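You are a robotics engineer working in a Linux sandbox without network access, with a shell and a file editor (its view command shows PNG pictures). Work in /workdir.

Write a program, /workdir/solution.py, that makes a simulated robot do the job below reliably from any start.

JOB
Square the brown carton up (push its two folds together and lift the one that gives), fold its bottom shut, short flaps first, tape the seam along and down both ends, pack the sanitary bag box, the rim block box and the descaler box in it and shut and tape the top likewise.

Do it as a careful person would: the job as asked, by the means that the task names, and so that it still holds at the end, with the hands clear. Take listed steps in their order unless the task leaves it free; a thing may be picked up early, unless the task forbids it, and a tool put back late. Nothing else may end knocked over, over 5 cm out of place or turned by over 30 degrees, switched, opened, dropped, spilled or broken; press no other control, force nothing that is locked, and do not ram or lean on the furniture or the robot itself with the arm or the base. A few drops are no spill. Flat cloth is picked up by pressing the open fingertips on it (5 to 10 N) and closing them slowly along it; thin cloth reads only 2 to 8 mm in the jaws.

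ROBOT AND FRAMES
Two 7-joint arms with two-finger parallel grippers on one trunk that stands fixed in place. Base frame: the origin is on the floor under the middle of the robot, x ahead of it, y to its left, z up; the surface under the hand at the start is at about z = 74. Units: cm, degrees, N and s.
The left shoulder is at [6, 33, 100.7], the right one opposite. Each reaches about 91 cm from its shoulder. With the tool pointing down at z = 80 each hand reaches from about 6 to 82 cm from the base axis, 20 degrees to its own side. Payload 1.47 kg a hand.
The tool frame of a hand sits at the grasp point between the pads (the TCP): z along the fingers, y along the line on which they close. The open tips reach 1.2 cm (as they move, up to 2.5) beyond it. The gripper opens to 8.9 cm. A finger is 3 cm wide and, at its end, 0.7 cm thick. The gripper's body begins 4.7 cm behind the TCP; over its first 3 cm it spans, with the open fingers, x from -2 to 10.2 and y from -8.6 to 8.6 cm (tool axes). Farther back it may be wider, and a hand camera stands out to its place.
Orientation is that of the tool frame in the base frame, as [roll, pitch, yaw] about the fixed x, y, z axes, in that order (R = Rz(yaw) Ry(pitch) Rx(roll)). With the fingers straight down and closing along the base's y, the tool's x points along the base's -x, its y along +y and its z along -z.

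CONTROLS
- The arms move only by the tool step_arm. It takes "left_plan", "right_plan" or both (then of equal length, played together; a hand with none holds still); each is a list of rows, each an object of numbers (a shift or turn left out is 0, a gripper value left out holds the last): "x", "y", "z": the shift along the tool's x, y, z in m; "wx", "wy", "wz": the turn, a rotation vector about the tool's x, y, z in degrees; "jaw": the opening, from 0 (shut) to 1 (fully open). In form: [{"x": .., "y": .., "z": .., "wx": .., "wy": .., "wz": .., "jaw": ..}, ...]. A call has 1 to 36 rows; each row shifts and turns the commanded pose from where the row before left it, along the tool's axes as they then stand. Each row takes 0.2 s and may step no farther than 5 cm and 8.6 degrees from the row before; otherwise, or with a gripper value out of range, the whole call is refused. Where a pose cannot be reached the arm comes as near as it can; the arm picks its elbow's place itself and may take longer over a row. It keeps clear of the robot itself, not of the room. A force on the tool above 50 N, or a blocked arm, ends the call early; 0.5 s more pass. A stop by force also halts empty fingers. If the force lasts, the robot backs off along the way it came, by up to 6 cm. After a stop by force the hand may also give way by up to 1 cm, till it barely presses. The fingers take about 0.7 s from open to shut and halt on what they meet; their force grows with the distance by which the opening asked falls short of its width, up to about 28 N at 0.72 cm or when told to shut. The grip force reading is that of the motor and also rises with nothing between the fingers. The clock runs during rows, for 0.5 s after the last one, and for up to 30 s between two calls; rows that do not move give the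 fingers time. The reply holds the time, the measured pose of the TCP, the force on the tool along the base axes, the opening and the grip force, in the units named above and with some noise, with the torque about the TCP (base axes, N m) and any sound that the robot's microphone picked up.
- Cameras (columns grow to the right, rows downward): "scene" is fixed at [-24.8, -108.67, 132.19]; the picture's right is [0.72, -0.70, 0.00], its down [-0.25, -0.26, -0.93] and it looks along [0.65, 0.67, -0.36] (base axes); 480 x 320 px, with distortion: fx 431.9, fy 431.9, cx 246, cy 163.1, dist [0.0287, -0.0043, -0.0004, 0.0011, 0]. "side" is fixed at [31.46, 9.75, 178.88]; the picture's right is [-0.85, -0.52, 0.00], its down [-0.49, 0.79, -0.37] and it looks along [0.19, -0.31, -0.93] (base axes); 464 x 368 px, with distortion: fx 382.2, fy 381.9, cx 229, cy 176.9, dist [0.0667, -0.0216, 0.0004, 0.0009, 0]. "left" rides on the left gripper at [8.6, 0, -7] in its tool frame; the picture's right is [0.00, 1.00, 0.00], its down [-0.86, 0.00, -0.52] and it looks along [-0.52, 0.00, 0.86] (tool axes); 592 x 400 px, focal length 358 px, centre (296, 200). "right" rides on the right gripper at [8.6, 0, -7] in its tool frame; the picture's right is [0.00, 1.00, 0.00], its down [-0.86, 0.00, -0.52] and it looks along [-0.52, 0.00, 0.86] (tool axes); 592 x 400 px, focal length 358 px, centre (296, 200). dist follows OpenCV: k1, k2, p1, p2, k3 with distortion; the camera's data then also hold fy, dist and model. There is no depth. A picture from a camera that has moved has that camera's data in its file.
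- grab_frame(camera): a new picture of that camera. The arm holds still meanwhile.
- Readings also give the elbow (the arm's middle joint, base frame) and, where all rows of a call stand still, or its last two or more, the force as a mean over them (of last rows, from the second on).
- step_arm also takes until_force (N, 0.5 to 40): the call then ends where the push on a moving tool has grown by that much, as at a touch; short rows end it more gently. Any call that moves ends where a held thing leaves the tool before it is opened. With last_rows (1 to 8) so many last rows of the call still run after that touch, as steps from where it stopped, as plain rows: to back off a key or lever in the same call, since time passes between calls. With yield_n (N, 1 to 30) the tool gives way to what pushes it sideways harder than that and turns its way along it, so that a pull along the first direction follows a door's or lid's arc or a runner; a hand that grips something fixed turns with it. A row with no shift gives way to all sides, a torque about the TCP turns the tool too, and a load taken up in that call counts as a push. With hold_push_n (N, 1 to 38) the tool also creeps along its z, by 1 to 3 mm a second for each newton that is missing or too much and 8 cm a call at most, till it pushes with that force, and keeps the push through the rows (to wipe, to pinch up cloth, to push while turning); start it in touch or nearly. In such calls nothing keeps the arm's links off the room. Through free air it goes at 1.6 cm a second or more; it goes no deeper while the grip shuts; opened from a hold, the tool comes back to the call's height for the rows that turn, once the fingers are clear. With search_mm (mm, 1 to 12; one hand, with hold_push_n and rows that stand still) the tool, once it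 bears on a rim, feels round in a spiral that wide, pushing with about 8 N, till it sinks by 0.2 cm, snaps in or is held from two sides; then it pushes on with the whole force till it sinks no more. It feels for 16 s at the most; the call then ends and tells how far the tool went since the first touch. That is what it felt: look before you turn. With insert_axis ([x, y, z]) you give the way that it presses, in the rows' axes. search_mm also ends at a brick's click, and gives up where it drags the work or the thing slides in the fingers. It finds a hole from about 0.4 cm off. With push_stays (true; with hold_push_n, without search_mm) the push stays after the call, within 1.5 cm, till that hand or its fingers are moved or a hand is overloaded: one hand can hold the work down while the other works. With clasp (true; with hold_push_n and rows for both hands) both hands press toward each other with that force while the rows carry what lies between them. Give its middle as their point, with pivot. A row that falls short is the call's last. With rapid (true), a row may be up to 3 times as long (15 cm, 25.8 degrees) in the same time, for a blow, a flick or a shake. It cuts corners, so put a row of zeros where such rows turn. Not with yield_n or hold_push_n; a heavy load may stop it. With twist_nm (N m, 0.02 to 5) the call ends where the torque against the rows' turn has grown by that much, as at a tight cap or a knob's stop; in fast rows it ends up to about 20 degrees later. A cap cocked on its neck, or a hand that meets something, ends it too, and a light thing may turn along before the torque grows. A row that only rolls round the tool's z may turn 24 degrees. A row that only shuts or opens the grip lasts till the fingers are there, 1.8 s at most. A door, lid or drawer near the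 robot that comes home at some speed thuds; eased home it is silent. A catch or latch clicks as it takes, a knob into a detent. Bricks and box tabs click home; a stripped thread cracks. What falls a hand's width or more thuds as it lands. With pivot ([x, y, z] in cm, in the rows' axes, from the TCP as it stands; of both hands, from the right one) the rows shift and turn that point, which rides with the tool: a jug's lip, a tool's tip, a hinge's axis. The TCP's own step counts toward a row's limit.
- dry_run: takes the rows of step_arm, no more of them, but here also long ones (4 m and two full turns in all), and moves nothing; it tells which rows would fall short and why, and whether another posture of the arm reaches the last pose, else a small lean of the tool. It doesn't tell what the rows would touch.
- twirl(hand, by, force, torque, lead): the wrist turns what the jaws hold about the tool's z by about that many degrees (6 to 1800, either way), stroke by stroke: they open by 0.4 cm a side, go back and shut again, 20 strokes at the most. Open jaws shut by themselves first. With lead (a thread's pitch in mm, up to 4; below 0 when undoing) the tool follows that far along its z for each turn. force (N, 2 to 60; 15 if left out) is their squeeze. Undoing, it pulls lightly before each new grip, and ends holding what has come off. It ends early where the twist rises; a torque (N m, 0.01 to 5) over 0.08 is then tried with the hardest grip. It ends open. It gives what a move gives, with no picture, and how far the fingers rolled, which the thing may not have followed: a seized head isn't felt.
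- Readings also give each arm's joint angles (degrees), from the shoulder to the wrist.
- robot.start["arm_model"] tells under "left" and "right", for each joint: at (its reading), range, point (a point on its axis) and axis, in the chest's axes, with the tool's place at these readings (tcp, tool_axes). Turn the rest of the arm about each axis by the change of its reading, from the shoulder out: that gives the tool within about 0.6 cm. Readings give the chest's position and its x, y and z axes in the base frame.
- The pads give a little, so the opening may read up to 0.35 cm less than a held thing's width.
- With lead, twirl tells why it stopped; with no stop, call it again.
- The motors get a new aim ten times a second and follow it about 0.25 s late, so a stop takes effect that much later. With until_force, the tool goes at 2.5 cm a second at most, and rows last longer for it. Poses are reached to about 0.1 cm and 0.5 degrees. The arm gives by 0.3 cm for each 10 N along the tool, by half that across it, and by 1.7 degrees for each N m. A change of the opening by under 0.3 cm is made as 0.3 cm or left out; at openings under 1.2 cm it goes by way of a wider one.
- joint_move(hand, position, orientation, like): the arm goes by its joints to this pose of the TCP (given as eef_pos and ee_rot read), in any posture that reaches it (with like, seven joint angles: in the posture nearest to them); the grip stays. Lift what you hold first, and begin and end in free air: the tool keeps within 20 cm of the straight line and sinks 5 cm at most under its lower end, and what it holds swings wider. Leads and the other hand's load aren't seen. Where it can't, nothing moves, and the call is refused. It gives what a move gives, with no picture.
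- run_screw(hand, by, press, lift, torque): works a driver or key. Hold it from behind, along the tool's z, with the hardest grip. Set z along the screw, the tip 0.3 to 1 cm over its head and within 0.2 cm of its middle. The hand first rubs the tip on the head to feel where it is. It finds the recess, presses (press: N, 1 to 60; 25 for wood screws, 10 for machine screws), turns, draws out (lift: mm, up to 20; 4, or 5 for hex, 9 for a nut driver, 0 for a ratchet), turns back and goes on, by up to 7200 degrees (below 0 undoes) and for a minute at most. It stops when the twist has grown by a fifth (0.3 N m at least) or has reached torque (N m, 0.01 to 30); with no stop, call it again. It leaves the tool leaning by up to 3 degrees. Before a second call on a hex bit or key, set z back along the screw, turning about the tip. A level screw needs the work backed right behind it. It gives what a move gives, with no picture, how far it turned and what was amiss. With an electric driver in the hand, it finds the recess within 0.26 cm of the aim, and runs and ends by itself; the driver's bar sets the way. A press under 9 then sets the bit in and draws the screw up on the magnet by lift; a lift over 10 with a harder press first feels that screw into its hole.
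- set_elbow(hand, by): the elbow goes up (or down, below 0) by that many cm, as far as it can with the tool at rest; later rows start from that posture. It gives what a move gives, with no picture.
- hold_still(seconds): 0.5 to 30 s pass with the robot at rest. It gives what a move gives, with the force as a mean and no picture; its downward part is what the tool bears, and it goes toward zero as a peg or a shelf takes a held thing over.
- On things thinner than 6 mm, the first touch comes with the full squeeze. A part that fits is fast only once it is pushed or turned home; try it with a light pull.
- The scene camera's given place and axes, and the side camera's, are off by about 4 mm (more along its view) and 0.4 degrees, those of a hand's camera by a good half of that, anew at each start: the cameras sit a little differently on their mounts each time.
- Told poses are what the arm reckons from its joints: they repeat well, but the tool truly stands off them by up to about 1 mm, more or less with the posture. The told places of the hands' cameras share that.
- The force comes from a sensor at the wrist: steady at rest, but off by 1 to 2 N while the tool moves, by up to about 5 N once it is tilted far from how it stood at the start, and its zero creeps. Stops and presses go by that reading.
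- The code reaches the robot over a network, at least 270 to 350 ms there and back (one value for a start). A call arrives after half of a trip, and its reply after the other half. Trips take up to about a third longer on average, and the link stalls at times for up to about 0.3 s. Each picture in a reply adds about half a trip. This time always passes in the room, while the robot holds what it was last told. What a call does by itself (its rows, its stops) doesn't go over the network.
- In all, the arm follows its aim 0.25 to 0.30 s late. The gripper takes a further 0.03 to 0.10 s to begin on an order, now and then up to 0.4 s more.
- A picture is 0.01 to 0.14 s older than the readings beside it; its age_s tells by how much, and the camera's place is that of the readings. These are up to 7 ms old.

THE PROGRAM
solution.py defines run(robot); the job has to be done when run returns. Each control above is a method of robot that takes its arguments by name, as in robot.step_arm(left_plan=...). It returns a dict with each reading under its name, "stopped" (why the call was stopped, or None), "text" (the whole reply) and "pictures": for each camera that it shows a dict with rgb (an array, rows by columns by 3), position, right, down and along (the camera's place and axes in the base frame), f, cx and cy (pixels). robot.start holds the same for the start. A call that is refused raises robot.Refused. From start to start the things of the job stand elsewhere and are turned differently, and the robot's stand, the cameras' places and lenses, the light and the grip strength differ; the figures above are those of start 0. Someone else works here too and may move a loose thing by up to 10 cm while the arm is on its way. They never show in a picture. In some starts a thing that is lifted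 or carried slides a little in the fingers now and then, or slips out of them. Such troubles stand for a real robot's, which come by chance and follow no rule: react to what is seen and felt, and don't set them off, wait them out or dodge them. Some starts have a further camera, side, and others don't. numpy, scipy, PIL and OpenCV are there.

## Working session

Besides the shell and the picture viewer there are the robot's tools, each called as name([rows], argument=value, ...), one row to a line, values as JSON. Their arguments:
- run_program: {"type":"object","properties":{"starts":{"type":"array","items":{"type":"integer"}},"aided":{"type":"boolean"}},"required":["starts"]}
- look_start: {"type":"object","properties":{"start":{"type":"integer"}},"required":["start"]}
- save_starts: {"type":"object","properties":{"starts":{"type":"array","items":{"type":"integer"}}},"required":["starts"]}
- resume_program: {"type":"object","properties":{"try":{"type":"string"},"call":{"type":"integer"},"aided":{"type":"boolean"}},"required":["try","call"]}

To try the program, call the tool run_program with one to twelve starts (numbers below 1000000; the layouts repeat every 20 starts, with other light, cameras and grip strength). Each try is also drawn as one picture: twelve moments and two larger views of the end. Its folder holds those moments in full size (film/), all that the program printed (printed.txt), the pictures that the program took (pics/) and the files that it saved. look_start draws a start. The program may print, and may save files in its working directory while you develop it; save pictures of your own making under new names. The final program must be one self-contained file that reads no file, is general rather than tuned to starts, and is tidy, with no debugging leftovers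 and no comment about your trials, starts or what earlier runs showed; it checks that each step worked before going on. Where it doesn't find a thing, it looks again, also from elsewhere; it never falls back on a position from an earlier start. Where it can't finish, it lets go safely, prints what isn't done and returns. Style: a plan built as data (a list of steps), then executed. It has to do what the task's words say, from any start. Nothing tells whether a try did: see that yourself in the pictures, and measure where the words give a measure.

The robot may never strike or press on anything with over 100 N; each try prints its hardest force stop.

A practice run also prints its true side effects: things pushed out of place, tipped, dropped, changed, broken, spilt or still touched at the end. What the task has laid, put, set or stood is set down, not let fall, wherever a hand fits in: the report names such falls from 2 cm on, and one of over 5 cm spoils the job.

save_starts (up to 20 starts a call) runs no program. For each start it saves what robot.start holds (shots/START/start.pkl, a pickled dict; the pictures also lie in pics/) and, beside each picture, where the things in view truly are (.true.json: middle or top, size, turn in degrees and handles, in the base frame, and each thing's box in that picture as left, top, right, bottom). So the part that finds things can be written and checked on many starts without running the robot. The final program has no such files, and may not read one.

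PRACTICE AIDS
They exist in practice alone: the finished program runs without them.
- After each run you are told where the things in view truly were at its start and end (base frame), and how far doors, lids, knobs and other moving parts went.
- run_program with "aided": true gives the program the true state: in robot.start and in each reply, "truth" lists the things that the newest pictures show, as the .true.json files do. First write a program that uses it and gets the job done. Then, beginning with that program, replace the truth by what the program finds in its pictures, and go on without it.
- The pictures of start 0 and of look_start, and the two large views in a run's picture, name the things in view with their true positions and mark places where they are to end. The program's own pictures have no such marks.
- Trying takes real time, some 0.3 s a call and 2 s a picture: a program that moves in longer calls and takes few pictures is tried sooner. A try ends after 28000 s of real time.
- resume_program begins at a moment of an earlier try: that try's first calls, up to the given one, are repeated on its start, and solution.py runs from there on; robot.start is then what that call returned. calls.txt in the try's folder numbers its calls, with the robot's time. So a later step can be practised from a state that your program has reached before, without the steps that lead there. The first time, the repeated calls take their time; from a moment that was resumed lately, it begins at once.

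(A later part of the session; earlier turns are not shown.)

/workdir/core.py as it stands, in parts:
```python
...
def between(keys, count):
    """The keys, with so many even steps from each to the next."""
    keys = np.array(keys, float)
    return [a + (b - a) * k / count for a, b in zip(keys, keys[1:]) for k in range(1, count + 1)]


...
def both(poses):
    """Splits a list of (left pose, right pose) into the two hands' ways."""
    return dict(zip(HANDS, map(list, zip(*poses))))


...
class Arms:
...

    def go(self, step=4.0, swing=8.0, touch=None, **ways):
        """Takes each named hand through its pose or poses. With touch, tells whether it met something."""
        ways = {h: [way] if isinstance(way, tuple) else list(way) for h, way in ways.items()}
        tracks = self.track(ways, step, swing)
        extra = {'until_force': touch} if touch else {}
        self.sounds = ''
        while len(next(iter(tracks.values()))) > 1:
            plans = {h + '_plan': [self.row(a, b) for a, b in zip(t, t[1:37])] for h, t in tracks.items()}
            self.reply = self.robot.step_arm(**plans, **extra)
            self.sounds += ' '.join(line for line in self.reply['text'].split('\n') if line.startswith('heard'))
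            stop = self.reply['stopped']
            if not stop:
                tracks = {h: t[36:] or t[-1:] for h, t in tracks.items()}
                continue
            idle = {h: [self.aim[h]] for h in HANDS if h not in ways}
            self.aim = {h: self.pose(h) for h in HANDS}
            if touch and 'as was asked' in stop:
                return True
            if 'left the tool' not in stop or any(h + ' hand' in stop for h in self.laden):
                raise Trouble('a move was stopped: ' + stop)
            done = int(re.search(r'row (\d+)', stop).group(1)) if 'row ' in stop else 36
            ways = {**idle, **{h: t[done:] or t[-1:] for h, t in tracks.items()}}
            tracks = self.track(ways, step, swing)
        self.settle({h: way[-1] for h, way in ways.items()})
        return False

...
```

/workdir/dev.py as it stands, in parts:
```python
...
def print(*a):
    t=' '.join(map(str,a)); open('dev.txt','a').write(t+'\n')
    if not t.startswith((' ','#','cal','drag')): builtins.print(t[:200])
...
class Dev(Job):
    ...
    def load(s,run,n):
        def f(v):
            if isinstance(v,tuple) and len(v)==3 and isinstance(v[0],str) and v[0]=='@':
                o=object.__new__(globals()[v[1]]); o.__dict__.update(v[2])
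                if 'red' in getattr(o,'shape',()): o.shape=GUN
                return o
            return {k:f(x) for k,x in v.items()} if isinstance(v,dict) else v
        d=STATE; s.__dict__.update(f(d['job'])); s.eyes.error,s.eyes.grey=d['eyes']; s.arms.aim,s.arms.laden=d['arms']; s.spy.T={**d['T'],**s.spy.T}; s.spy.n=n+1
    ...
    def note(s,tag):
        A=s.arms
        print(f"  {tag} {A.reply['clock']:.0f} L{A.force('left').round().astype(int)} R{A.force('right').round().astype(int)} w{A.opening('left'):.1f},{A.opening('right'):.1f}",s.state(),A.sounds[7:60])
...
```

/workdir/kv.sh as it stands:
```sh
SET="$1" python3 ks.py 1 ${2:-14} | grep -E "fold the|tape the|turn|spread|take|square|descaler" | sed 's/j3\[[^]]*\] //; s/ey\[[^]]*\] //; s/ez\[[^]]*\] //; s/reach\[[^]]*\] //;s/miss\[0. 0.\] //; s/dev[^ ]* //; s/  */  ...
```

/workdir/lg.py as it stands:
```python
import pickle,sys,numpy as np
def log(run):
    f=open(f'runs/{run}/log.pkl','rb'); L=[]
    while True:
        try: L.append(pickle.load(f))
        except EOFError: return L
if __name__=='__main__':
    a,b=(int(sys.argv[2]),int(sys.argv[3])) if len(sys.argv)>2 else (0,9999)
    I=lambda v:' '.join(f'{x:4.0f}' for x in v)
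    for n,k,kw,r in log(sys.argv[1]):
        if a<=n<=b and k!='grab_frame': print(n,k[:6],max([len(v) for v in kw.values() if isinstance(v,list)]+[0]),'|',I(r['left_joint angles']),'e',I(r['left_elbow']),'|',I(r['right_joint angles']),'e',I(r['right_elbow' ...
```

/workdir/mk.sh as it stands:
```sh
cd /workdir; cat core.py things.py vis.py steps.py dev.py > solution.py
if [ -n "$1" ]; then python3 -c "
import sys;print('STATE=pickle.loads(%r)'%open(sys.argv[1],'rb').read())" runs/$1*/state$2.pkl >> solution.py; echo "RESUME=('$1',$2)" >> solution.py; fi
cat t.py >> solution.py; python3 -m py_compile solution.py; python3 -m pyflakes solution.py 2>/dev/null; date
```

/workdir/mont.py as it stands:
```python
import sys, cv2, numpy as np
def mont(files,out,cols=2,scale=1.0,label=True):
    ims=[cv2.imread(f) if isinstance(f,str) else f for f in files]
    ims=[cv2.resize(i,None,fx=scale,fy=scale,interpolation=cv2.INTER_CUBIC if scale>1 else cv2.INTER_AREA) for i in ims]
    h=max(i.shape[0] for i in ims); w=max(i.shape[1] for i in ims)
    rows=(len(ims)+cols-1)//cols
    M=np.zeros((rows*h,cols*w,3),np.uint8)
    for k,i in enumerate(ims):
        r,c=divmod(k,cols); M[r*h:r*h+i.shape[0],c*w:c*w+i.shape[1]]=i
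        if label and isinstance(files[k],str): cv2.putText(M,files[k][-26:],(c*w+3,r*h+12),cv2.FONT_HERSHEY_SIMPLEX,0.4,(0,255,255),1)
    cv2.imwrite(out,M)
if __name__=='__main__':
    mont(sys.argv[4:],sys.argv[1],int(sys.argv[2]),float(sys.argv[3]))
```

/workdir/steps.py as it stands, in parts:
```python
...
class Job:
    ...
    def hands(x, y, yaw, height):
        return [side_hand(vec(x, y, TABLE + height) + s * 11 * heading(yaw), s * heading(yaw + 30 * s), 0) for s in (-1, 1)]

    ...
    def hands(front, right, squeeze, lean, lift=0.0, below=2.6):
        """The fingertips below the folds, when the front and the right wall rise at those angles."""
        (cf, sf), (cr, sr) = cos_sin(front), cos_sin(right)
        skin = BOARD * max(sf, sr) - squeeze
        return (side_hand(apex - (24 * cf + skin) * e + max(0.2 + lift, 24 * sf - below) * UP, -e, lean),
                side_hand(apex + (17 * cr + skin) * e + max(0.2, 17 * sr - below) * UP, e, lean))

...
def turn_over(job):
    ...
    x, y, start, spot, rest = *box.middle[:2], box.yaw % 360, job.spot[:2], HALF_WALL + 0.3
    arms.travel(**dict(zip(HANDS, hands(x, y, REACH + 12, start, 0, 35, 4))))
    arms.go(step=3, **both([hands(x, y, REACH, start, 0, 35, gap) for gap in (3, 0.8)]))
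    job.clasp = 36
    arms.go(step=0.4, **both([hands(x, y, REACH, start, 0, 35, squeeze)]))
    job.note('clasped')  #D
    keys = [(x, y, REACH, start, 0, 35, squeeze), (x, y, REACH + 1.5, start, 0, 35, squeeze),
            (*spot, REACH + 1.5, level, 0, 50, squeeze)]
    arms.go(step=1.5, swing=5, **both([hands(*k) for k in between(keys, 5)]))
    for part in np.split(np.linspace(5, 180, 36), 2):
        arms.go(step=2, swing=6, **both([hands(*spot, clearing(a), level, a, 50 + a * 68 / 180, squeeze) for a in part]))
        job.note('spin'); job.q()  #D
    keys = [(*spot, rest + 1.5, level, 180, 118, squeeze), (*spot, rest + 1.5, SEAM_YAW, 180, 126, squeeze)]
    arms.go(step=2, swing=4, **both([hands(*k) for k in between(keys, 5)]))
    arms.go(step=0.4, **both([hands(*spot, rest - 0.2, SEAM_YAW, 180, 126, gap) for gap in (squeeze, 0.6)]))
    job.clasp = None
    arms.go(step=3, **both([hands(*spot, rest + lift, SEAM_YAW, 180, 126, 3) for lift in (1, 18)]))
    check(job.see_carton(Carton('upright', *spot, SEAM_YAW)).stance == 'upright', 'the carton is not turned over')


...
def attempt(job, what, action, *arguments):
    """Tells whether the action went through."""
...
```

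```bash
cd /workdir && python3 - <<'E'
from lg import log
import re
for run in ['061_start12','061_start13','061_start15','061_start17','061_start29','061_start36','058_start3','058_start14']:
    try: L=log(run)
    except Exception as e: print(run,e); continue
    print(run,[(n,re.sub(r'stopped in |: the held thing left the tool.*| hand','',r['stopped'])) for n,k,kw,r in L if r.get('stopped') and 'left the tool' in r['stopped']])
    print('    ',[ (l.split(' call ')[1].split()[0],l[3:14]) for l in open(f'runs/{run}/dev.txt') if l.startswith('## ') and re.search('turn|spread|pack',l)])
L=log('061_start29')
for n,k,kw,r in L:
    if n in (193,194,195): print(n,k,str(kw)[:200]); print(r['text'][:900])
E
ls runs/061_start29; cat runs/061_start29/printed.txt | tail -20
```

```text
061_start12 [(21, 'row 3 (left)'), (161, 'row 8 (right)'), (166, 'row 9 (right)')]
     [('157', 'turn the ca'), ('173', 'spread the '), ('182', 'pack the sa'), ('207', 'pack the ri'), ('232', 'pack the de')]
061_start13 [(21, 'row 3 (right)'), (163, 'row 5 (left)'), (166, 'row 8 (left)'), (243, 'row 8 (left)')]
     [('157', 'turn the ca'), ('173', 'spread the '), ('182', 'pack the sa'), ('207', 'pack the ri'), ('232', 'pack the de'), ('252', 'pack the de'), ('272', 'pack the de')]
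061_start15 [(21, 'row 3 (right)'), (162, 'row 13 (right)'), (164, 'row 4 (left)'), (167, 'row 6 (right)')]
     [('157', 'turn the ca'), ('174', 'spread the '), ('196', 'spread the '), ('218', 'spread the ')]
061_start17 [(21, 'row 3 (right)'), (162, 'row 18 (right)'), (164, 'row 11 (right)'), (167, 'row 4 (left)')]
     [('157', 'turn the ca'), ('174', 'spread the '), ('183', 'pack the sa'), ('208', 'pack the ri'), ('233', 'pack the de')]
061_start29 [(21, 'row 3 (right)'), (161, 'row 6 (right)'), (164, 'row 18 (right)'), (166, 'row 7 (right)'), (168, 'row 5 (right)'), (195, 'row 8 (left)'), (217, 'row 8 (left)')]
     [('157', 'turn the ca'), ('175', 'spread the '), ('184', 'pack the sa'), ('204', 'pack the sa'), ('226', 'pack the sa'), ('253', 'pack the ri'), ('278', 'pack the de'), ('297', 'pack the de')]
061_start36 [(21, 'row 3 (right)'), (162, 'row 8 (right)'), (166, 'row 9 (left)')]
     [('157', 'turn the ca'), ('173', 'spread the '), ('182', 'pack the sa'), ('207', 'pack the ri'), ('232', 'pack the de')]
058_start3 [(21, 'row 3 (left)'), (157, 'row 16 (right)'), (159, 'row 4 (left)'), (162, 'row 9 (right)')]
     [('152', 'turn the ca'), ('169', 'spread the '), ('178', 'pack the sa'), ('203', 'pack the ri'), ('228', 'pack the de')]
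058_start14 [(21, 'row 3 (right)'), (47, 'row 3 (right)'), (183, 'row 8 (right)'), (187, 'row 9 (left)')]
     [('178', 'turn the ca'), ('194', 'spread the '), ('203', 'pack the sa'), ('228', 'pack the ri'), ('253', 'pack the de')]
193 step_arm {'left_plan': [{'x': -0.005589532686902814, 'y': 0.0007857951587181299, 'z': 0.019218645565345804, 'wx': 0.02162070827779968, 'wy': -7.715193511607351e-16, 'wz': -0.08671592453014755}, {'x': -0.006048
clock: 461.6
left_eef_pos: [59.36, 5.08, 77.11]
left_ee_rot: [-179.9, -14.1, -21.0]
left_contact_force: [0.2, -0.1, 0.1]
left_ft_torque: [0.01, 0.03, -0.01]
left_gripper_width: 7.29
left_grasp_force: 0.1
left_joint angles: [29.5, 33.2, -1.7, 110.7, -2.4, 22.2, 9.3]
left_elbow: [23.9, 23.1, 122.3]
right_eef_pos: [40.28, -44.62, 118.39]
right_ee_rot: [-141.6, -25.4, -18.7]
right_contact_force: [-0.8, -0.3, 0.5]
right_ft_torque: [-0.01, -0.02, 0.03]
right_gripper_width: 8.89
right_grasp_force: 0.1
right_joint angles: [-48.7, -30.0, 0.8, 120.8, 45.3, 90.0, -38.5]
right_elbow: [-0.6, -25.41, 128.71]
left joints allow a turn about the tool's z of: [220.0, -210.0]
chest position: [0.02, -0.0, 100.69]
chest axes: [[1.0, 0.0, 0.0], [0.0, 1.0, 0.0], [0.0, 0.0, 1.0]]
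194 step_arm {'left_plan': [{'jaw': 0.5674157303370786}]}
clock: 463.1
left_eef_pos: [59.36, 5.09, 77.14]
left_ee_rot: [-179.9, -14.1, -21.0]
left_contact_force: [0.1, -0.1, 0.1]
left_mean force: [0.11, 0.05, 0.44]
left_ft_torque: [-0.01, -0.05, 0.01]
left_gripper_width: 5.42
left_grasp_force: 11.2
left_joint angles: [29.5, 33.2, -1.7, 110.7, -2.4, 22.2, 9.3]
left_elbow: [23.9, 23.1, 122.3]
right_eef_pos: [40.28, -44.62, 118.39]
right_ee_rot: [-141.6, -25.4, -18.7]
right_contact_force: [-0.7, -0.2, 0.5]
right_mean force: [-0.74, -0.28, 0.5]
right_ft_torque: [-0.03, 0.0, 0.04]
right_gripper_width: 8.89
right_grasp_force: 0.1
right_joint angles: [-48.7, -30.0, 0.8, 120.8, 45.3, 90.0, -38.5]
right_elbow: [-0.6, -25.41, 128.71]
left joints allow a turn about the tool's z of: [220.0, -210.0]
chest position: [0.02, -0.0, 100.69]
chest axes: [[1.0, 0.0, 0.0], [0.0, 1.0, 0.0], [0.0, 0.0, 1.0]]
195 step_arm {'left_plan': [{'x': 0.006955254498490446, 'y': 3.9898639947466565e-19, 'z': -0.027896002130434902, 'wx': 0.0, 'wy': 0.0, 'wz': 0.0}, {'x': 0.006955254498490446, 'y': 3.9898639947466565e-19, 'z': -0.0
clock: 465.6
left_eef_pos: [59.37, 5.13, 100.06]
left_ee_rot: [179.6, -14.0, -20.9]
left_contact_force: [-0.2, 0.1, -0.5]
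left_ft_torque: [-0.04, -0.03, 0.0]
left_gripper_width: 5.07
left_grasp_force: 0.1
left_joint angles: [28.5, 14.1, -0.6, 97.9, -1.5, 54.1, 7.8]
left_elbow: [16.8, 27.19, 127.8]
right_eef_pos: [40.28, -44.61, 118.39]
right_ee_rot: [-141.6, -25.4, -18.7]
right_contact_force: [-0.8, -0.2, 0.5]
right_ft_torque: [-0.03, -0.03, 0.02]
right_gripper_width: 8.89
right_grasp_force: 0.0
right_joint angles: [-48.6, -30.0, 0.8, 120.8, 45.3, 90.0, -38.5]
right_elbow: [-0.6, -25.41, 128.71]
left joints allow a turn about the tool's z of: [190.0, -170.0]
chest position: [0.02, -0.0, 100.69]
chest axes: [[1.0, 0.0, 0.0], [0.0, 1.0, 0.0], [0.0, 0.0, 1.0]]
heard: thud
stopped in row 8 (left hand): the held thing left the tool; the commanded pose is now the measured one
calls.txt
d01_flat.pkl
d02_flat.pkl
d03_lying.pkl
d04_standing.pkl
d05_standing.pkl
d06_standing.pkl
d07_standing.pkl
d08_standing.pkl
d09_standing.pkl
d10_ends.pkl
d11_upright.pkl
d12_upright.pkl
d13_upright.pkl
d14_upright.pkl
d15_upright.pkl
d16_upright.pkl
d17_upright.pkl
d18_upright.pkl
d19_upright.pkl
d20_ends.pkl
dev.txt
film
film.png
log.pkl
o01_flat.jpg
o02_flat.jpg
o03_lying.jpg
o04_standing.jpg
o05_standing.jpg
o06_standing.jpg
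o07_standing.jpg
o08_standing.jpg
o09_standing.jpg
o10_ends.jpg
o11_upright.jpg
o12_upright.jpg
o13_upright.jpg
o14_upright.jpg
o15_upright.jpg
o16_upright.jpg
o17_upright.jpg
o18_upright.jpg
o19_upright.jpg
o20_ends.jpg
pics
printed.txt
solution.py
state101.pkl
state114.pkl
state138.pkl
state147.pkl
state157.pkl
state16.pkl
state175.pkl
state184.pkl
state199.pkl
state204.pkl
state221.pkl
state226.pkl
state247.pkl
state253.pkl
state27.pkl
state272.pkl
state278.pkl
state292.pkl
state297.pkl
state316.pkl
state325.pkl
state349.pkl
state362.pkl
state385.pkl
state394.pkl
state404.pkl
state41.pkl
state54.pkl
state68.pkl
state77.pkl
Could not pack the sanitary bag box: a move was stopped: stopped in row 8 (left hand): the held thing left the tool; the commanded pose is now the measured one.
Could not pack the sanitary bag box: a move was stopped: stopped in row 8 (left hand): the held thing left the tool; the commanded pose is now the measured one.
Could not pack the descaler box: the fingers missed the descaler box.
The carton is packed, shut and taped.
t 922 C[ 43.8 -20.4  79.2] e240 az1.0 th88 b:90,89,90,89 t:90,90,90,90
```

```bash
cd /workdir && python3 - <<'E'
from lg import log
import re
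for run,a,b in [('061_start15',160,168),('061_start17',160,168),('061_start29',160,169),('061_start12',160,167)]:
    print(run)
    for n,k,kw,r in log(run):
        if a<=n<=b: print(n,len(kw['left_plan']),r['left_contact_force'],r['right_contact_force'],r['left_ft_torque'],r['right_ft_torque'],r['left_gripper_width'],r['left_grasp_force'],r['right_grasp_force'],(r['stopped'] or '')[11:30])
E
```

```text
061_start15
160 4 [3.8, 11.5, 1.5] [-3.3, -12.2, -0.3] [0.1, 0.05, -0.57] [-0.03, 0.06, -0.31] 7.18 3.6 3.3 
161 10 [0.7, 11.6, 0.3] [0.3, -10.6, 0.0] [0.01, 0.02, -0.56] [0.0, 0.09, -0.09] 7.14 3.4 4.1 
162 18 [1.5, 4.2, 2.0] [-0.4, -1.6, -0.6] [0.31, 0.05, -0.33] [0.1, 0.03, 0.06] 7.07 0.3 0.5 row 13 (right hand)
163 6 [3.0, 12.4, 2.0] [-1.9, -10.2, 1.7] [0.7, -0.15, -0.29] [0.22, 0.11, 0.23] 7.26 4.7 4.1 
164 18 [1.3, 3.9, 1.0] [-0.2, -1.3, -0.6] [0.18, -0.03, -0.12] [0.05, 0.04, 0.11] 7.07 0.8 0.3 row 4 (left hand): 
165 15 [2.4, 9.5, 5.7] [0.3, -8.3, 3.0] [-0.02, 0.13, -0.14] [0.12, 0.03, -0.08] 7.3 3.5 3.1 
166 10 [3.4, 7.8, 1.2] [-3.2, -8.0, -0.7] [-0.02, 0.0, -0.15] [0.07, 0.03, 0.03] 7.18 1.4 2.6 
167 9 [1.4, 3.2, 1.2] [-1.1, -2.9, 0.4] [0.02, -0.02, 0.0] [0.04, 0.07, 0.09] 7.11 0.1 0.1 row 6 (right hand):
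168 5 [0.3, 0.4, 0.6] [0.2, 0.1, 0.2] [0.01, 0.01, -0.04] [-0.02, 0.08, 0.07] 7.07 0.0 0.0 
061_start17
160 4 [3.2, 12.4, 1.6] [-3.4, -13.2, -0.3] [0.11, 0.03, -0.55] [-0.03, 0.01, -0.48] 7.2 4.0 3.8 
161 10 [-1.2, 12.0, -0.4] [0.4, -11.5, -0.8] [-0.05, -0.11, -0.4] [0.08, 0.01, -0.26] 7.2 3.7 4.4 
162 18 [-0.9, 3.4, -0.5] [-1.0, -2.6, -0.9] [-0.05, 0.01, 0.18] [0.08, 0.0, -0.02] 7.08 0.4 0.4 row 18 (right hand)
163 1 [1.2, 10.1, -3.0] [-1.8, -9.8, 1.0] [0.27, -0.04, -0.03] [0.32, -0.08, 0.13] 7.2 3.4 3.9 
164 18 [-0.6, 2.8, 0.2] [-0.6, -2.0, -0.8] [-0.02, -0.02, 0.24] [0.0, 0.03, -0.1] 7.08 0.5 0.6 row 11 (right hand)
165 8 [1.1, 10.2, 2.0] [-3.0, -9.7, 2.1] [-0.14, -0.03, -0.03] [0.1, -0.08, 0.18] 7.2 3.4 3.3 
166 10 [4.4, 9.0, 0.0] [-4.8, -8.6, -0.8] [0.04, -0.02, 0.07] [0.02, -0.07, -0.02] 7.16 2.4 2.2 
167 9 [0.9, 2.1, -0.1] [-1.5, -1.7, -0.8] [0.03, -0.05, 0.17] [0.02, -0.04, -0.01] 7.08 0.3 0.9 row 4 (left hand): 
168 8 [-0.5, 0.2, 0.1] [-0.1, -0.1, -0.5] [-0.01, -0.04, 0.07] [0.08, -0.03, 0.01] 7.08 0.1 0.0 
061_start29
160 4 [2.8, 12.9, 0.5] [-3.9, -12.9, 0.3] [-0.05, 0.0, -0.51] [-0.08, 0.01, -0.4] 7.33 3.8 5.1 
161 10 [0.2, 1.9, -1.0] [-0.9, -1.7, -0.5] [-0.06, -0.03, -0.07] [-0.02, -0.01, -0.07] 7.18 0.8 1.0 row 6 (right hand):
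162 5 [-0.5, 12.2, -0.8] [0.3, -11.4, 0.7] [-0.06, -0.02, -0.51] [-0.13, 0.04, -0.16] 7.33 3.9 4.7 
163 18 [1.9, 11.0, -3.4] [-2.7, -9.1, 3.5] [0.29, -0.03, -0.15] [0.05, 0.09, 0.11] 7.22 4.2 3.7 
164 18 [0.4, 3.0, -0.3] [-1.0, -2.0, 0.5] [-0.11, 0.0, -0.11] [-0.19, 0.01, 0.12] 7.06 0.1 0.5 row 18 (right hand)
165 1 [4.1, 11.6, -0.5] [-4.5, -9.8, 0.4] [-0.21, 0.0, 0.07] [-0.13, 0.03, 0.46] 7.22 3.7 3.7 
166 10 [1.1, 3.0, -0.4] [-1.7, -1.6, 0.1] [-0.13, 0.01, 0.0] [-0.12, 0.03, 0.1] 7.06 0.1 0.7 row 7 (right hand):
167 4 [7.2, 9.6, -1.0] [-8.1, -8.7, 0.8] [-0.1, 0.07, 0.17] [-0.14, -0.02, 0.42] 7.18 3.4 3.5 
168 9 [1.4, 3.1, -0.8] [-2.6, -2.4, 0.3] [-0.17, 0.0, 0.01] [-0.1, 0.0, 0.12] 7.06 0.1 1.1 row 5 (right hand):
169 7 [-0.3, 1.0, -0.1] [-0.7, 0.1, 0.6] [-0.11, -0.02, 0.07] [-0.09, 0.02, 0.01] 7.06 0.0 0.0 
061_start12
160 4 [2.9, 9.9, -0.1] [-2.5, -9.5, -0.4] [0.05, 0.09, -0.51] [-0.09, -0.03, -0.44] 7.28 3.3 2.3 
161 10 [0.6, 1.9, -0.4] [-0.7, -1.2, -1.1] [-0.02, 0.05, -0.11] [-0.04, -0.05, -0.06] 7.17 0.4 0.4 row 8 (right hand):
162 4 [-0.2, 12.6, -0.5] [0.4, -12.2, -0.3] [0.04, 0.02, -0.58] [-0.01, -0.02, -0.26] 7.31 4.2 4.4 
163 18 [2.2, 10.3, -3.1] [-2.6, -10.1, 1.3] [0.31, -0.07, -0.2] [0.27, 0.0, 0.03] 7.31 4.7 4.2 
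164 18 [3.5, 9.0, -0.8] [-3.3, -9.0, -0.9] [-0.02, 0.08, 0.16] [0.06, -0.07, 0.23] 7.28 3.5 2.5 
165 10 [7.2, 8.1, -0.7] [-6.8, -7.6, -0.9] [0.0, 0.1, 0.14] [0.02, -0.07, 0.19] 7.31 3.5 2.8 
166 9 [0.3, 0.3, -0.2] [-0.3, 0.0, -0.4] [-0.03, 0.05, -0.02] [0.03, -0.04, -0.02] 7.17 0.0 0.1 row 9 (right hand):
167 2 [0.2, 0.3, -0.3] [-0.1, 0.1, -0.2] [-0.04, 0.04, -0.01] [0.01, -0.02, -0.01] 7.17 0.1 0.0 
```

```bash
cd /workdir && cp steps.py old/steps_ctx8.py && cp core.py old/core_ctx8.py && cp vis.py old/vis_ctx8.py && python3 - <<'E'
import re
s=open('core.py').read()
s=s.replace('''    def go(self, step=4.0, swing=8.0, touch=None, **ways):
        """Takes each named hand through its pose or poses. With touch, tells whether it met something."""''','''    def go(self, step=4.0, swing=8.0, touch=None, clasp=None, **ways):
        """Takes each named hand through its pose or poses. With touch, tells whether it met something."""''')
s=s.replace("extra = {'until_force': touch} if touch else {}","extra = {'until_force': touch} if touch else {'clasp': True, 'hold_push_n': clasp} if clasp else {}")
open('core.py','w').write(s)
s=open('steps.py').read()
s=s.replace("arms.go(step=1.5, swing=5, **both([hands(*k) for k in between(keys, 5)]))\n    for part in np.split(np.linspace(5, 180, 36), 2):\n        arms.go(step=2, swing=6, **both(","arms.go(step=1.5, swing=5, clasp=12, **both([hands(*k) for k in between(keys, 5)]))\n    job.note('lifted')  #D\n    for part in np.split(np.linspace(5, 180, 36), 4):\n        arms.go(step=2, swing=6, clasp=12, **both(")
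s=s.replace("arms.go(step=2, swing=4, **both([hands(*k) for k in between(keys, 5)]))\n    arms.go(step=0.4","arms.go(step=2, swing=4, clasp=12, **both([hands(*k) for k in between(keys, 5)]))\n    job.note('back')  #D\n    arms.go(step=0.4")
open('steps.py','w').write(s)
E
cat > t.py <<'E'
def run(robot):
    job=Dev(robot); job.load(*RESUME)
    attempt(job,'turn',turn_over)
E
sh mk.sh 061_start15 157; sed -n 155,159p runs/061_start15/calls.txt | cut -c1-120
```

```text
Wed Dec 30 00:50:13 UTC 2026
155 361.8 s step_arm
156 362.2 s grab_frame
157 362.7 s grab_frame
158 368.1 s step_arm
159 370.2 s step_arm
```

resume_program(try="061_start15", call=157, aided=true)

```text
start 15: the program ran to its end; ended at 404 s after 18 calls; force stops 0; side effects: none; picture: runs/062_start15/film.png
truly, at the start (base frame, cm): brown carton middle [45.5, -21.5, 74.2], turned -90.0 degrees; sanitary bag box middle [58.2, -0.6, 75.4], turned -40.0 degrees; brown carton inside top [41.0, -21.5, 82.8], turned -90.0 degrees; rim block box middle [38.3, 3.2, 76.0], turned -113.0 degrees; descaler box middle [46.5, 3.0, 76.3], turned -90.0 degrees; brown carton back wall middle [45.5, -38.5, 75.2], turned to 178.0 degrees (shut 90.0, open 0.0); brown carton back top flap middle [54.9, -38.5, 75.2], turned to 0.0 degrees (shut 90.0, open 0.0); brown carton right wall middle [45.5, -42.0, 74.5], turned to 2.0 degrees (shut 90.0, open 0.0); brown carton right top flap middle [54.5, -42.0, 74.5], turned to -0.0 degrees (shut 90.0, open 0.0); brown carton back bottom flap middle [36.1, -38.5, 75.2], turned to 0.0 degrees (shut 90.0, open 0.0); brown carton front top flap middle [54.9, -21.5, 74.2], turned to 0.0 degrees (shut 90.0, open 0.0); brown carton left wall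 middle [45.5, -18.0, 74.9], turned to 2.0 degrees (shut 90.0, open 0.0); brown carton right bottom flap middle [36.5, -42.0, 74.5], turned to -0.0 degrees (shut 90.0, open 0.0); brown carton left top flap middle [54.5, -18.0, 74.9], turned to 0.0 degrees (shut 90.0, open 0.0); brown carton front bottom flap middle [36.1, -21.5, 74.2], turned to 0.0 degrees (shut 90.0, open 0.0); carton leaflet middle [75.5, -30.0, 87.3], turned -90.0 degrees
truly, at the end (base frame, cm): brown carton middle [51.5, -24.6, 79.2], turned -121.0 degrees; sanitary bag box middle [58.2, -0.6, 75.4], turned -40.0 degrees; brown carton inside top [44.1, -20.1, 74.8], turned -121.0 degrees; rim block box middle [38.3, 3.2, 76.0], turned -113.0 degrees; descaler box middle [46.5, 3.0, 76.3], turned -90.0 degrees; brown carton left top flap middle [50.3, -10.0, 88.2], turned to -0.3 degrees (shut 90.0, open 0.0); brown carton back top flap middle [36.5, -16.2, 88.6], turned to 0.8 degrees (shut 90.0, open 0.0); brown carton right top flap middle [37.7, -30.8, 88.2], turned to 0.5 degrees (shut 90.0, open 0.0); brown carton front top flap middle [51.5, -24.6, 88.6], turned to 1.2 degrees (shut 90.0, open 0.0); brown carton left wall middle [50.3, -10.0, 79.2], turned to 87.9 degrees (shut 90.0, open 0.0); brown carton back wall middle [36.4, -16.1, 79.2], turned to 92.1 degrees (shut 90.0, open 0.0); brown carton right wall middle [37.6, -30.8, 79.2], turned to 87.9 degrees (shut 90.0, open 0.0); brown carton left bottom flap middle [48.2, -13.7, 74.6], turned to 89.9 degrees (shut 90.0, open 0.0)
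truly, parts that move: brown carton back wall turns from 90 (shut) to 0 (open) degrees: 178 at the start, 45 to 178 on the way, 92.1 at the end; brown carton back top flap turns from 90 (shut) to 0 (open) degrees: 0 at the start, 0 to 5 on the way, 0.8 at the end; brown carton right wall turns from 90 (shut) to 0 (open) degrees: 2 at the start, 2 to 135 on the way, 87.9 at the end; brown carton right top flap turns from 90 (shut) to 0 (open) degrees: -0 at the start, -0 to 0.5 on the way, 0.5 at the end; brown carton back bottom flap turns from 90 (shut) to 0 (open) degrees: 0 at the start, -8 to 90.3 on the way, 90.2 at the end; brown carton front top flap turns from 90 (shut) to 0 (open) degrees: 0 at the start, -1.8 to 2.1 on the way, 1.2 at the end; brown carton left wall turns from 90 (shut) to 0 (open) degrees: 2 at the start, 2 to 135 on the way, 87.9 at the end; brown carton right bottom flap turns from 90 (shut) to 0 (open) degrees: -0 at the start, -0.3 to 119.3 on the way, 89.9 at the end
```

```bash
cd /workdir && cat runs/062_start15/dev.txt | cut -c1-160; python3 - <<'E'
from lg import log
for n,k,kw,r in log('062_start15'):
    if k=='step_arm' and 'right_plan' in kw: print(n,len(kw['left_plan']),r['left_eef_pos'],r['right_eef_pos'],r['left_contact_force'],r['right_contact_force'],r['left_grasp_force'],(r['stopped'] or '')[11:60], [l for l in r['text'].split('\n') if 'clasp' in l or 'push' in l or 'crep' in l])
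E
```

```text
## turn call 158 t=364
  clasped 373 L[ 4 12  1] R[ -4 -12   0] w7.2,7.1 C[ 43.2 -19.4  87.7] e241 az-1.0 th88 b:90,90,90,90 t:1,0,0,0 
  lifted 375 L[ 1 14  0] R[  1 -13   0] w7.2,7.2 C[ 44.5 -20.5  89.2] e260 az-1.0 th88 b:90,90,90,90 t:1,0,0,0 
  spin 378 L[ 2 13  0] R[  0 -10   0] w7.2,7.2 C[ 44.2 -20.4  91.6] e260 az-0.7 th88 b:90,90,90,90 t:1,0,0,0 
   q [ 20  15   8 130 109  56 -14] [-64   1  23 149  70  83 -18]
  spin 381 L[ 3 13  0] R[ -2 -10   1] w7.2,7.3 C[ 44.2 -20.4  88.7] e260 az-0.0 th88 b:90,90,90,90 t:1,0,0,0 
   q [ 16  32   5 121 103  80 -65] [-65  27  23 135  61  91 -68]
  spin 384 L[ 4 13  0] R[ -3 -11   1] w7.2,7.3 C[ 44.2 -20.4  86. ] e260 az0.7 th88 b:90,90,90,90 t:1,0,0,0 
   q [  18   37    2  109   87   81 -100] [ -63   31   27  126   48   89 -106]
  spin 386 L[ 5 12  1] R[ -4 -11  -1] w7.2,7.3 C[ 44.4 -20.4  80.7] e260 az1.0 th88 b:90,90,90,90 t:1,0,0,0 
   q [  25   28    1  119   87   57 -141] [ -65   17   32  139   51   68 -150]
  back 389 L[ 8 10  0] R[ -7 -10   0] w7.2,7.3 C[ 44.4 -20.2  80.8] e240 az1.0 th88 b:90,89,90,89 t:1,0,0,0 
   STOP stopped (left hand): the arm was blocked (forearm on something outside); the commanded pose is now the measured one
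  saw11 upright a0.98 err[-0.1  0. ] -1.2 th91 [2 2 2 2] | C[ 44.  -20.4  79.2] e240 az1.0 th88 b:90,89,90,89 t:1,0,0,0
159 18 [52.0, -3.32, 100.68] [33.46, -35.72, 100.77] [0.3, 0.6, 0.3] [0.1, -0.3, 0.4] 0.0  []
160 6 [50.38, -6.14, 88.64] [35.04, -32.9, 88.71] [0.3, 0.1, 0.3] [0.2, -0.3, -0.3] 0.0  []
161 4 [50.14, -6.62, 88.61] [35.72, -32.06, 88.81] [4.0, 11.7, 1.4] [-3.7, -12.5, -0.4] 3.6  []
162 10 [46.67, -5.9, 89.33] [41.77, -34.86, 89.86] [0.6, 14.3, 0.2] [1.1, -13.0, 0.1] 3.7  []
163 9 [46.76, -6.0, 90.96] [41.87, -34.74, 91.44] [2.4, 12.7, 0.4] [-0.2, -10.0, 0.3] 3.6  []
164 9 [47.48, -6.42, 88.34] [42.52, -34.52, 88.72] [2.9, 12.6, 0.1] [-1.8, -10.4, 0.6] 4.0  []
165 9 [47.83, -6.39, 86.78] [42.69, -34.6, 87.19] [3.6, 12.7, -0.4] [-3.2, -11.1, 0.6] 3.8  []
166 9 [46.93, -5.92, 82.69] [41.66, -34.63, 82.9] [5.2, 12.5, 0.6] [-3.5, -11.1, -1.0] 3.5  []
167 10 [51.8, -7.47, 83.09] [36.91, -32.69, 83.28] [7.6, 10.1, 0.0] [-6.7, -9.8, -0.5] 4.2  []
168 9 [51.48, -7.54, 81.43] [36.54, -33.29, 81.55] [0.2, 0.2, 0.7] [0.2, -0.2, -0.1] 0.1 row 9 (left hand): the held thing left the tool;  []
169 2 [51.68, -7.28, 81.53] [36.35, -33.74, 81.55] [0.3, 0.6, 0.8] [-0.3, 0.1, 0.1] 0.0  []
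170 7 [52.89, -5.02, 99.68] [35.11, -35.86, 99.8] [0.0, 0.4, 0.6] [0.6, 0.1, -0.3] 0.0  []
173 1 [43.57, 1.93, 114.34] [40.28, -44.6, 118.42] [1.7, 1.4, 1.3] [0.2, -0.3, -0.1] 0.1  []
```

```bash
cd /workdir && ls shots/15/pics shots/13/pics; python3 mont.py v/a.png 2 1.4 shots/15/pics/*scene.png shots/13/pics/*scene.png $(ls runs/061_start15/film/* | head -2); python3 ks.py 1 15 | sed 's/j3\[[^]]*\] //; s/ez\[[^]]*\] //; s/reach\[[^]]*\] //;s/miss\[0. 0.\] //; s/dev[^ ]* //; s/  */ /g; s/\.\]/]/g; s/\. / /g' | cut -c4-150
```

```text
shots/13/pics:
000_left.json
000_left.png
000_left.true.json
000_right.json
000_right.png
000_right.true.json
000_scene.json
000_scene.png
000_scene.true.json
000_side.json
000_side.png
000_side.true.json

shots/15/pics:
000_left.json
000_left.png
000_left.true.json
000_right.json
000_right.png
000_right.true.json
000_scene.json
000_scene.png
000_scene.true.json
000_side.json
000_side.png
000_side.true.json
find the things lim[41 16]J[7, 7] arms37 up46 base[41 34] ey[39 45] close[45 43] sh10.5 lf13.7 
make room at the folds lim[53 37]J[7, 4] arms24 up40 base[41 32] ey[38 38] close[41 32] sh17.7 lf9.0 
push the folds together an lim[39 40]J[7, 4] arms32 up42 base[40 34] ey[39 42] close[40 34] sh20.2 lf9.0 
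stand the carton up lim[31 68]J[6, 4] arms17 up17 base[14 42] ey[40 28] close[33 46] sh12.6 lf16.2 
square the carton lim[48 41]J[4, 4] arms19 up38 base[37 32] ey[41 28] close[37 34] sh11.9 lf12.0 
fold the short bottom flap lim[48 33]J[4, 4] arms17 up40 base[37 27] ey[41 26] close[37 30] sh6.5 lf9.6 
fold the long bottom flaps lim[38 28]J[7, 4] arms8 up20 base[25 28] ey[39 39] close[38 28] sh2.5 lf1.9 
take the tape gun for the lim[47 33]J[7, 7] arms19 up24 base[25 35] ey[17 44] close[49 35] sh3.8 lf20.2 
tape the bottom seam lim[40 44]J[7, 6] arms13 up18 base[25 31] ey[28 41] close[40 46] sh2.4 lf7.4 
put the tape gun back afte lim[54 33]J[4, 7] arms26 up26 base[27 35] ey[28 44] close[40 35] sh15.2 lf28.4 
check the bottom seam lim[46 43]J[4, 4] arms28 up28 base[30 34] ey[41 32] close[36 35] sh15.2 lf17.8 Traceback (most recent call last):
  File "/workdir/ks.py", line 101, in <module>
    for k in map(int,sys.argv[2:]): runk(k)
                                    ~~~~^^^
  File "/workdir/ks.py", line 92, in runk
    try: st.action(job,*st.arguments); bad=''
         ~~~~~~~~~^^^^^^^^^^^^^^^^^^^
  File "<string>", line 1168, in turn_over
  File "<string>", line 251, in go
TypeError: Fake.step_arm() got an unexpected keyword argument 'clasp'
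```

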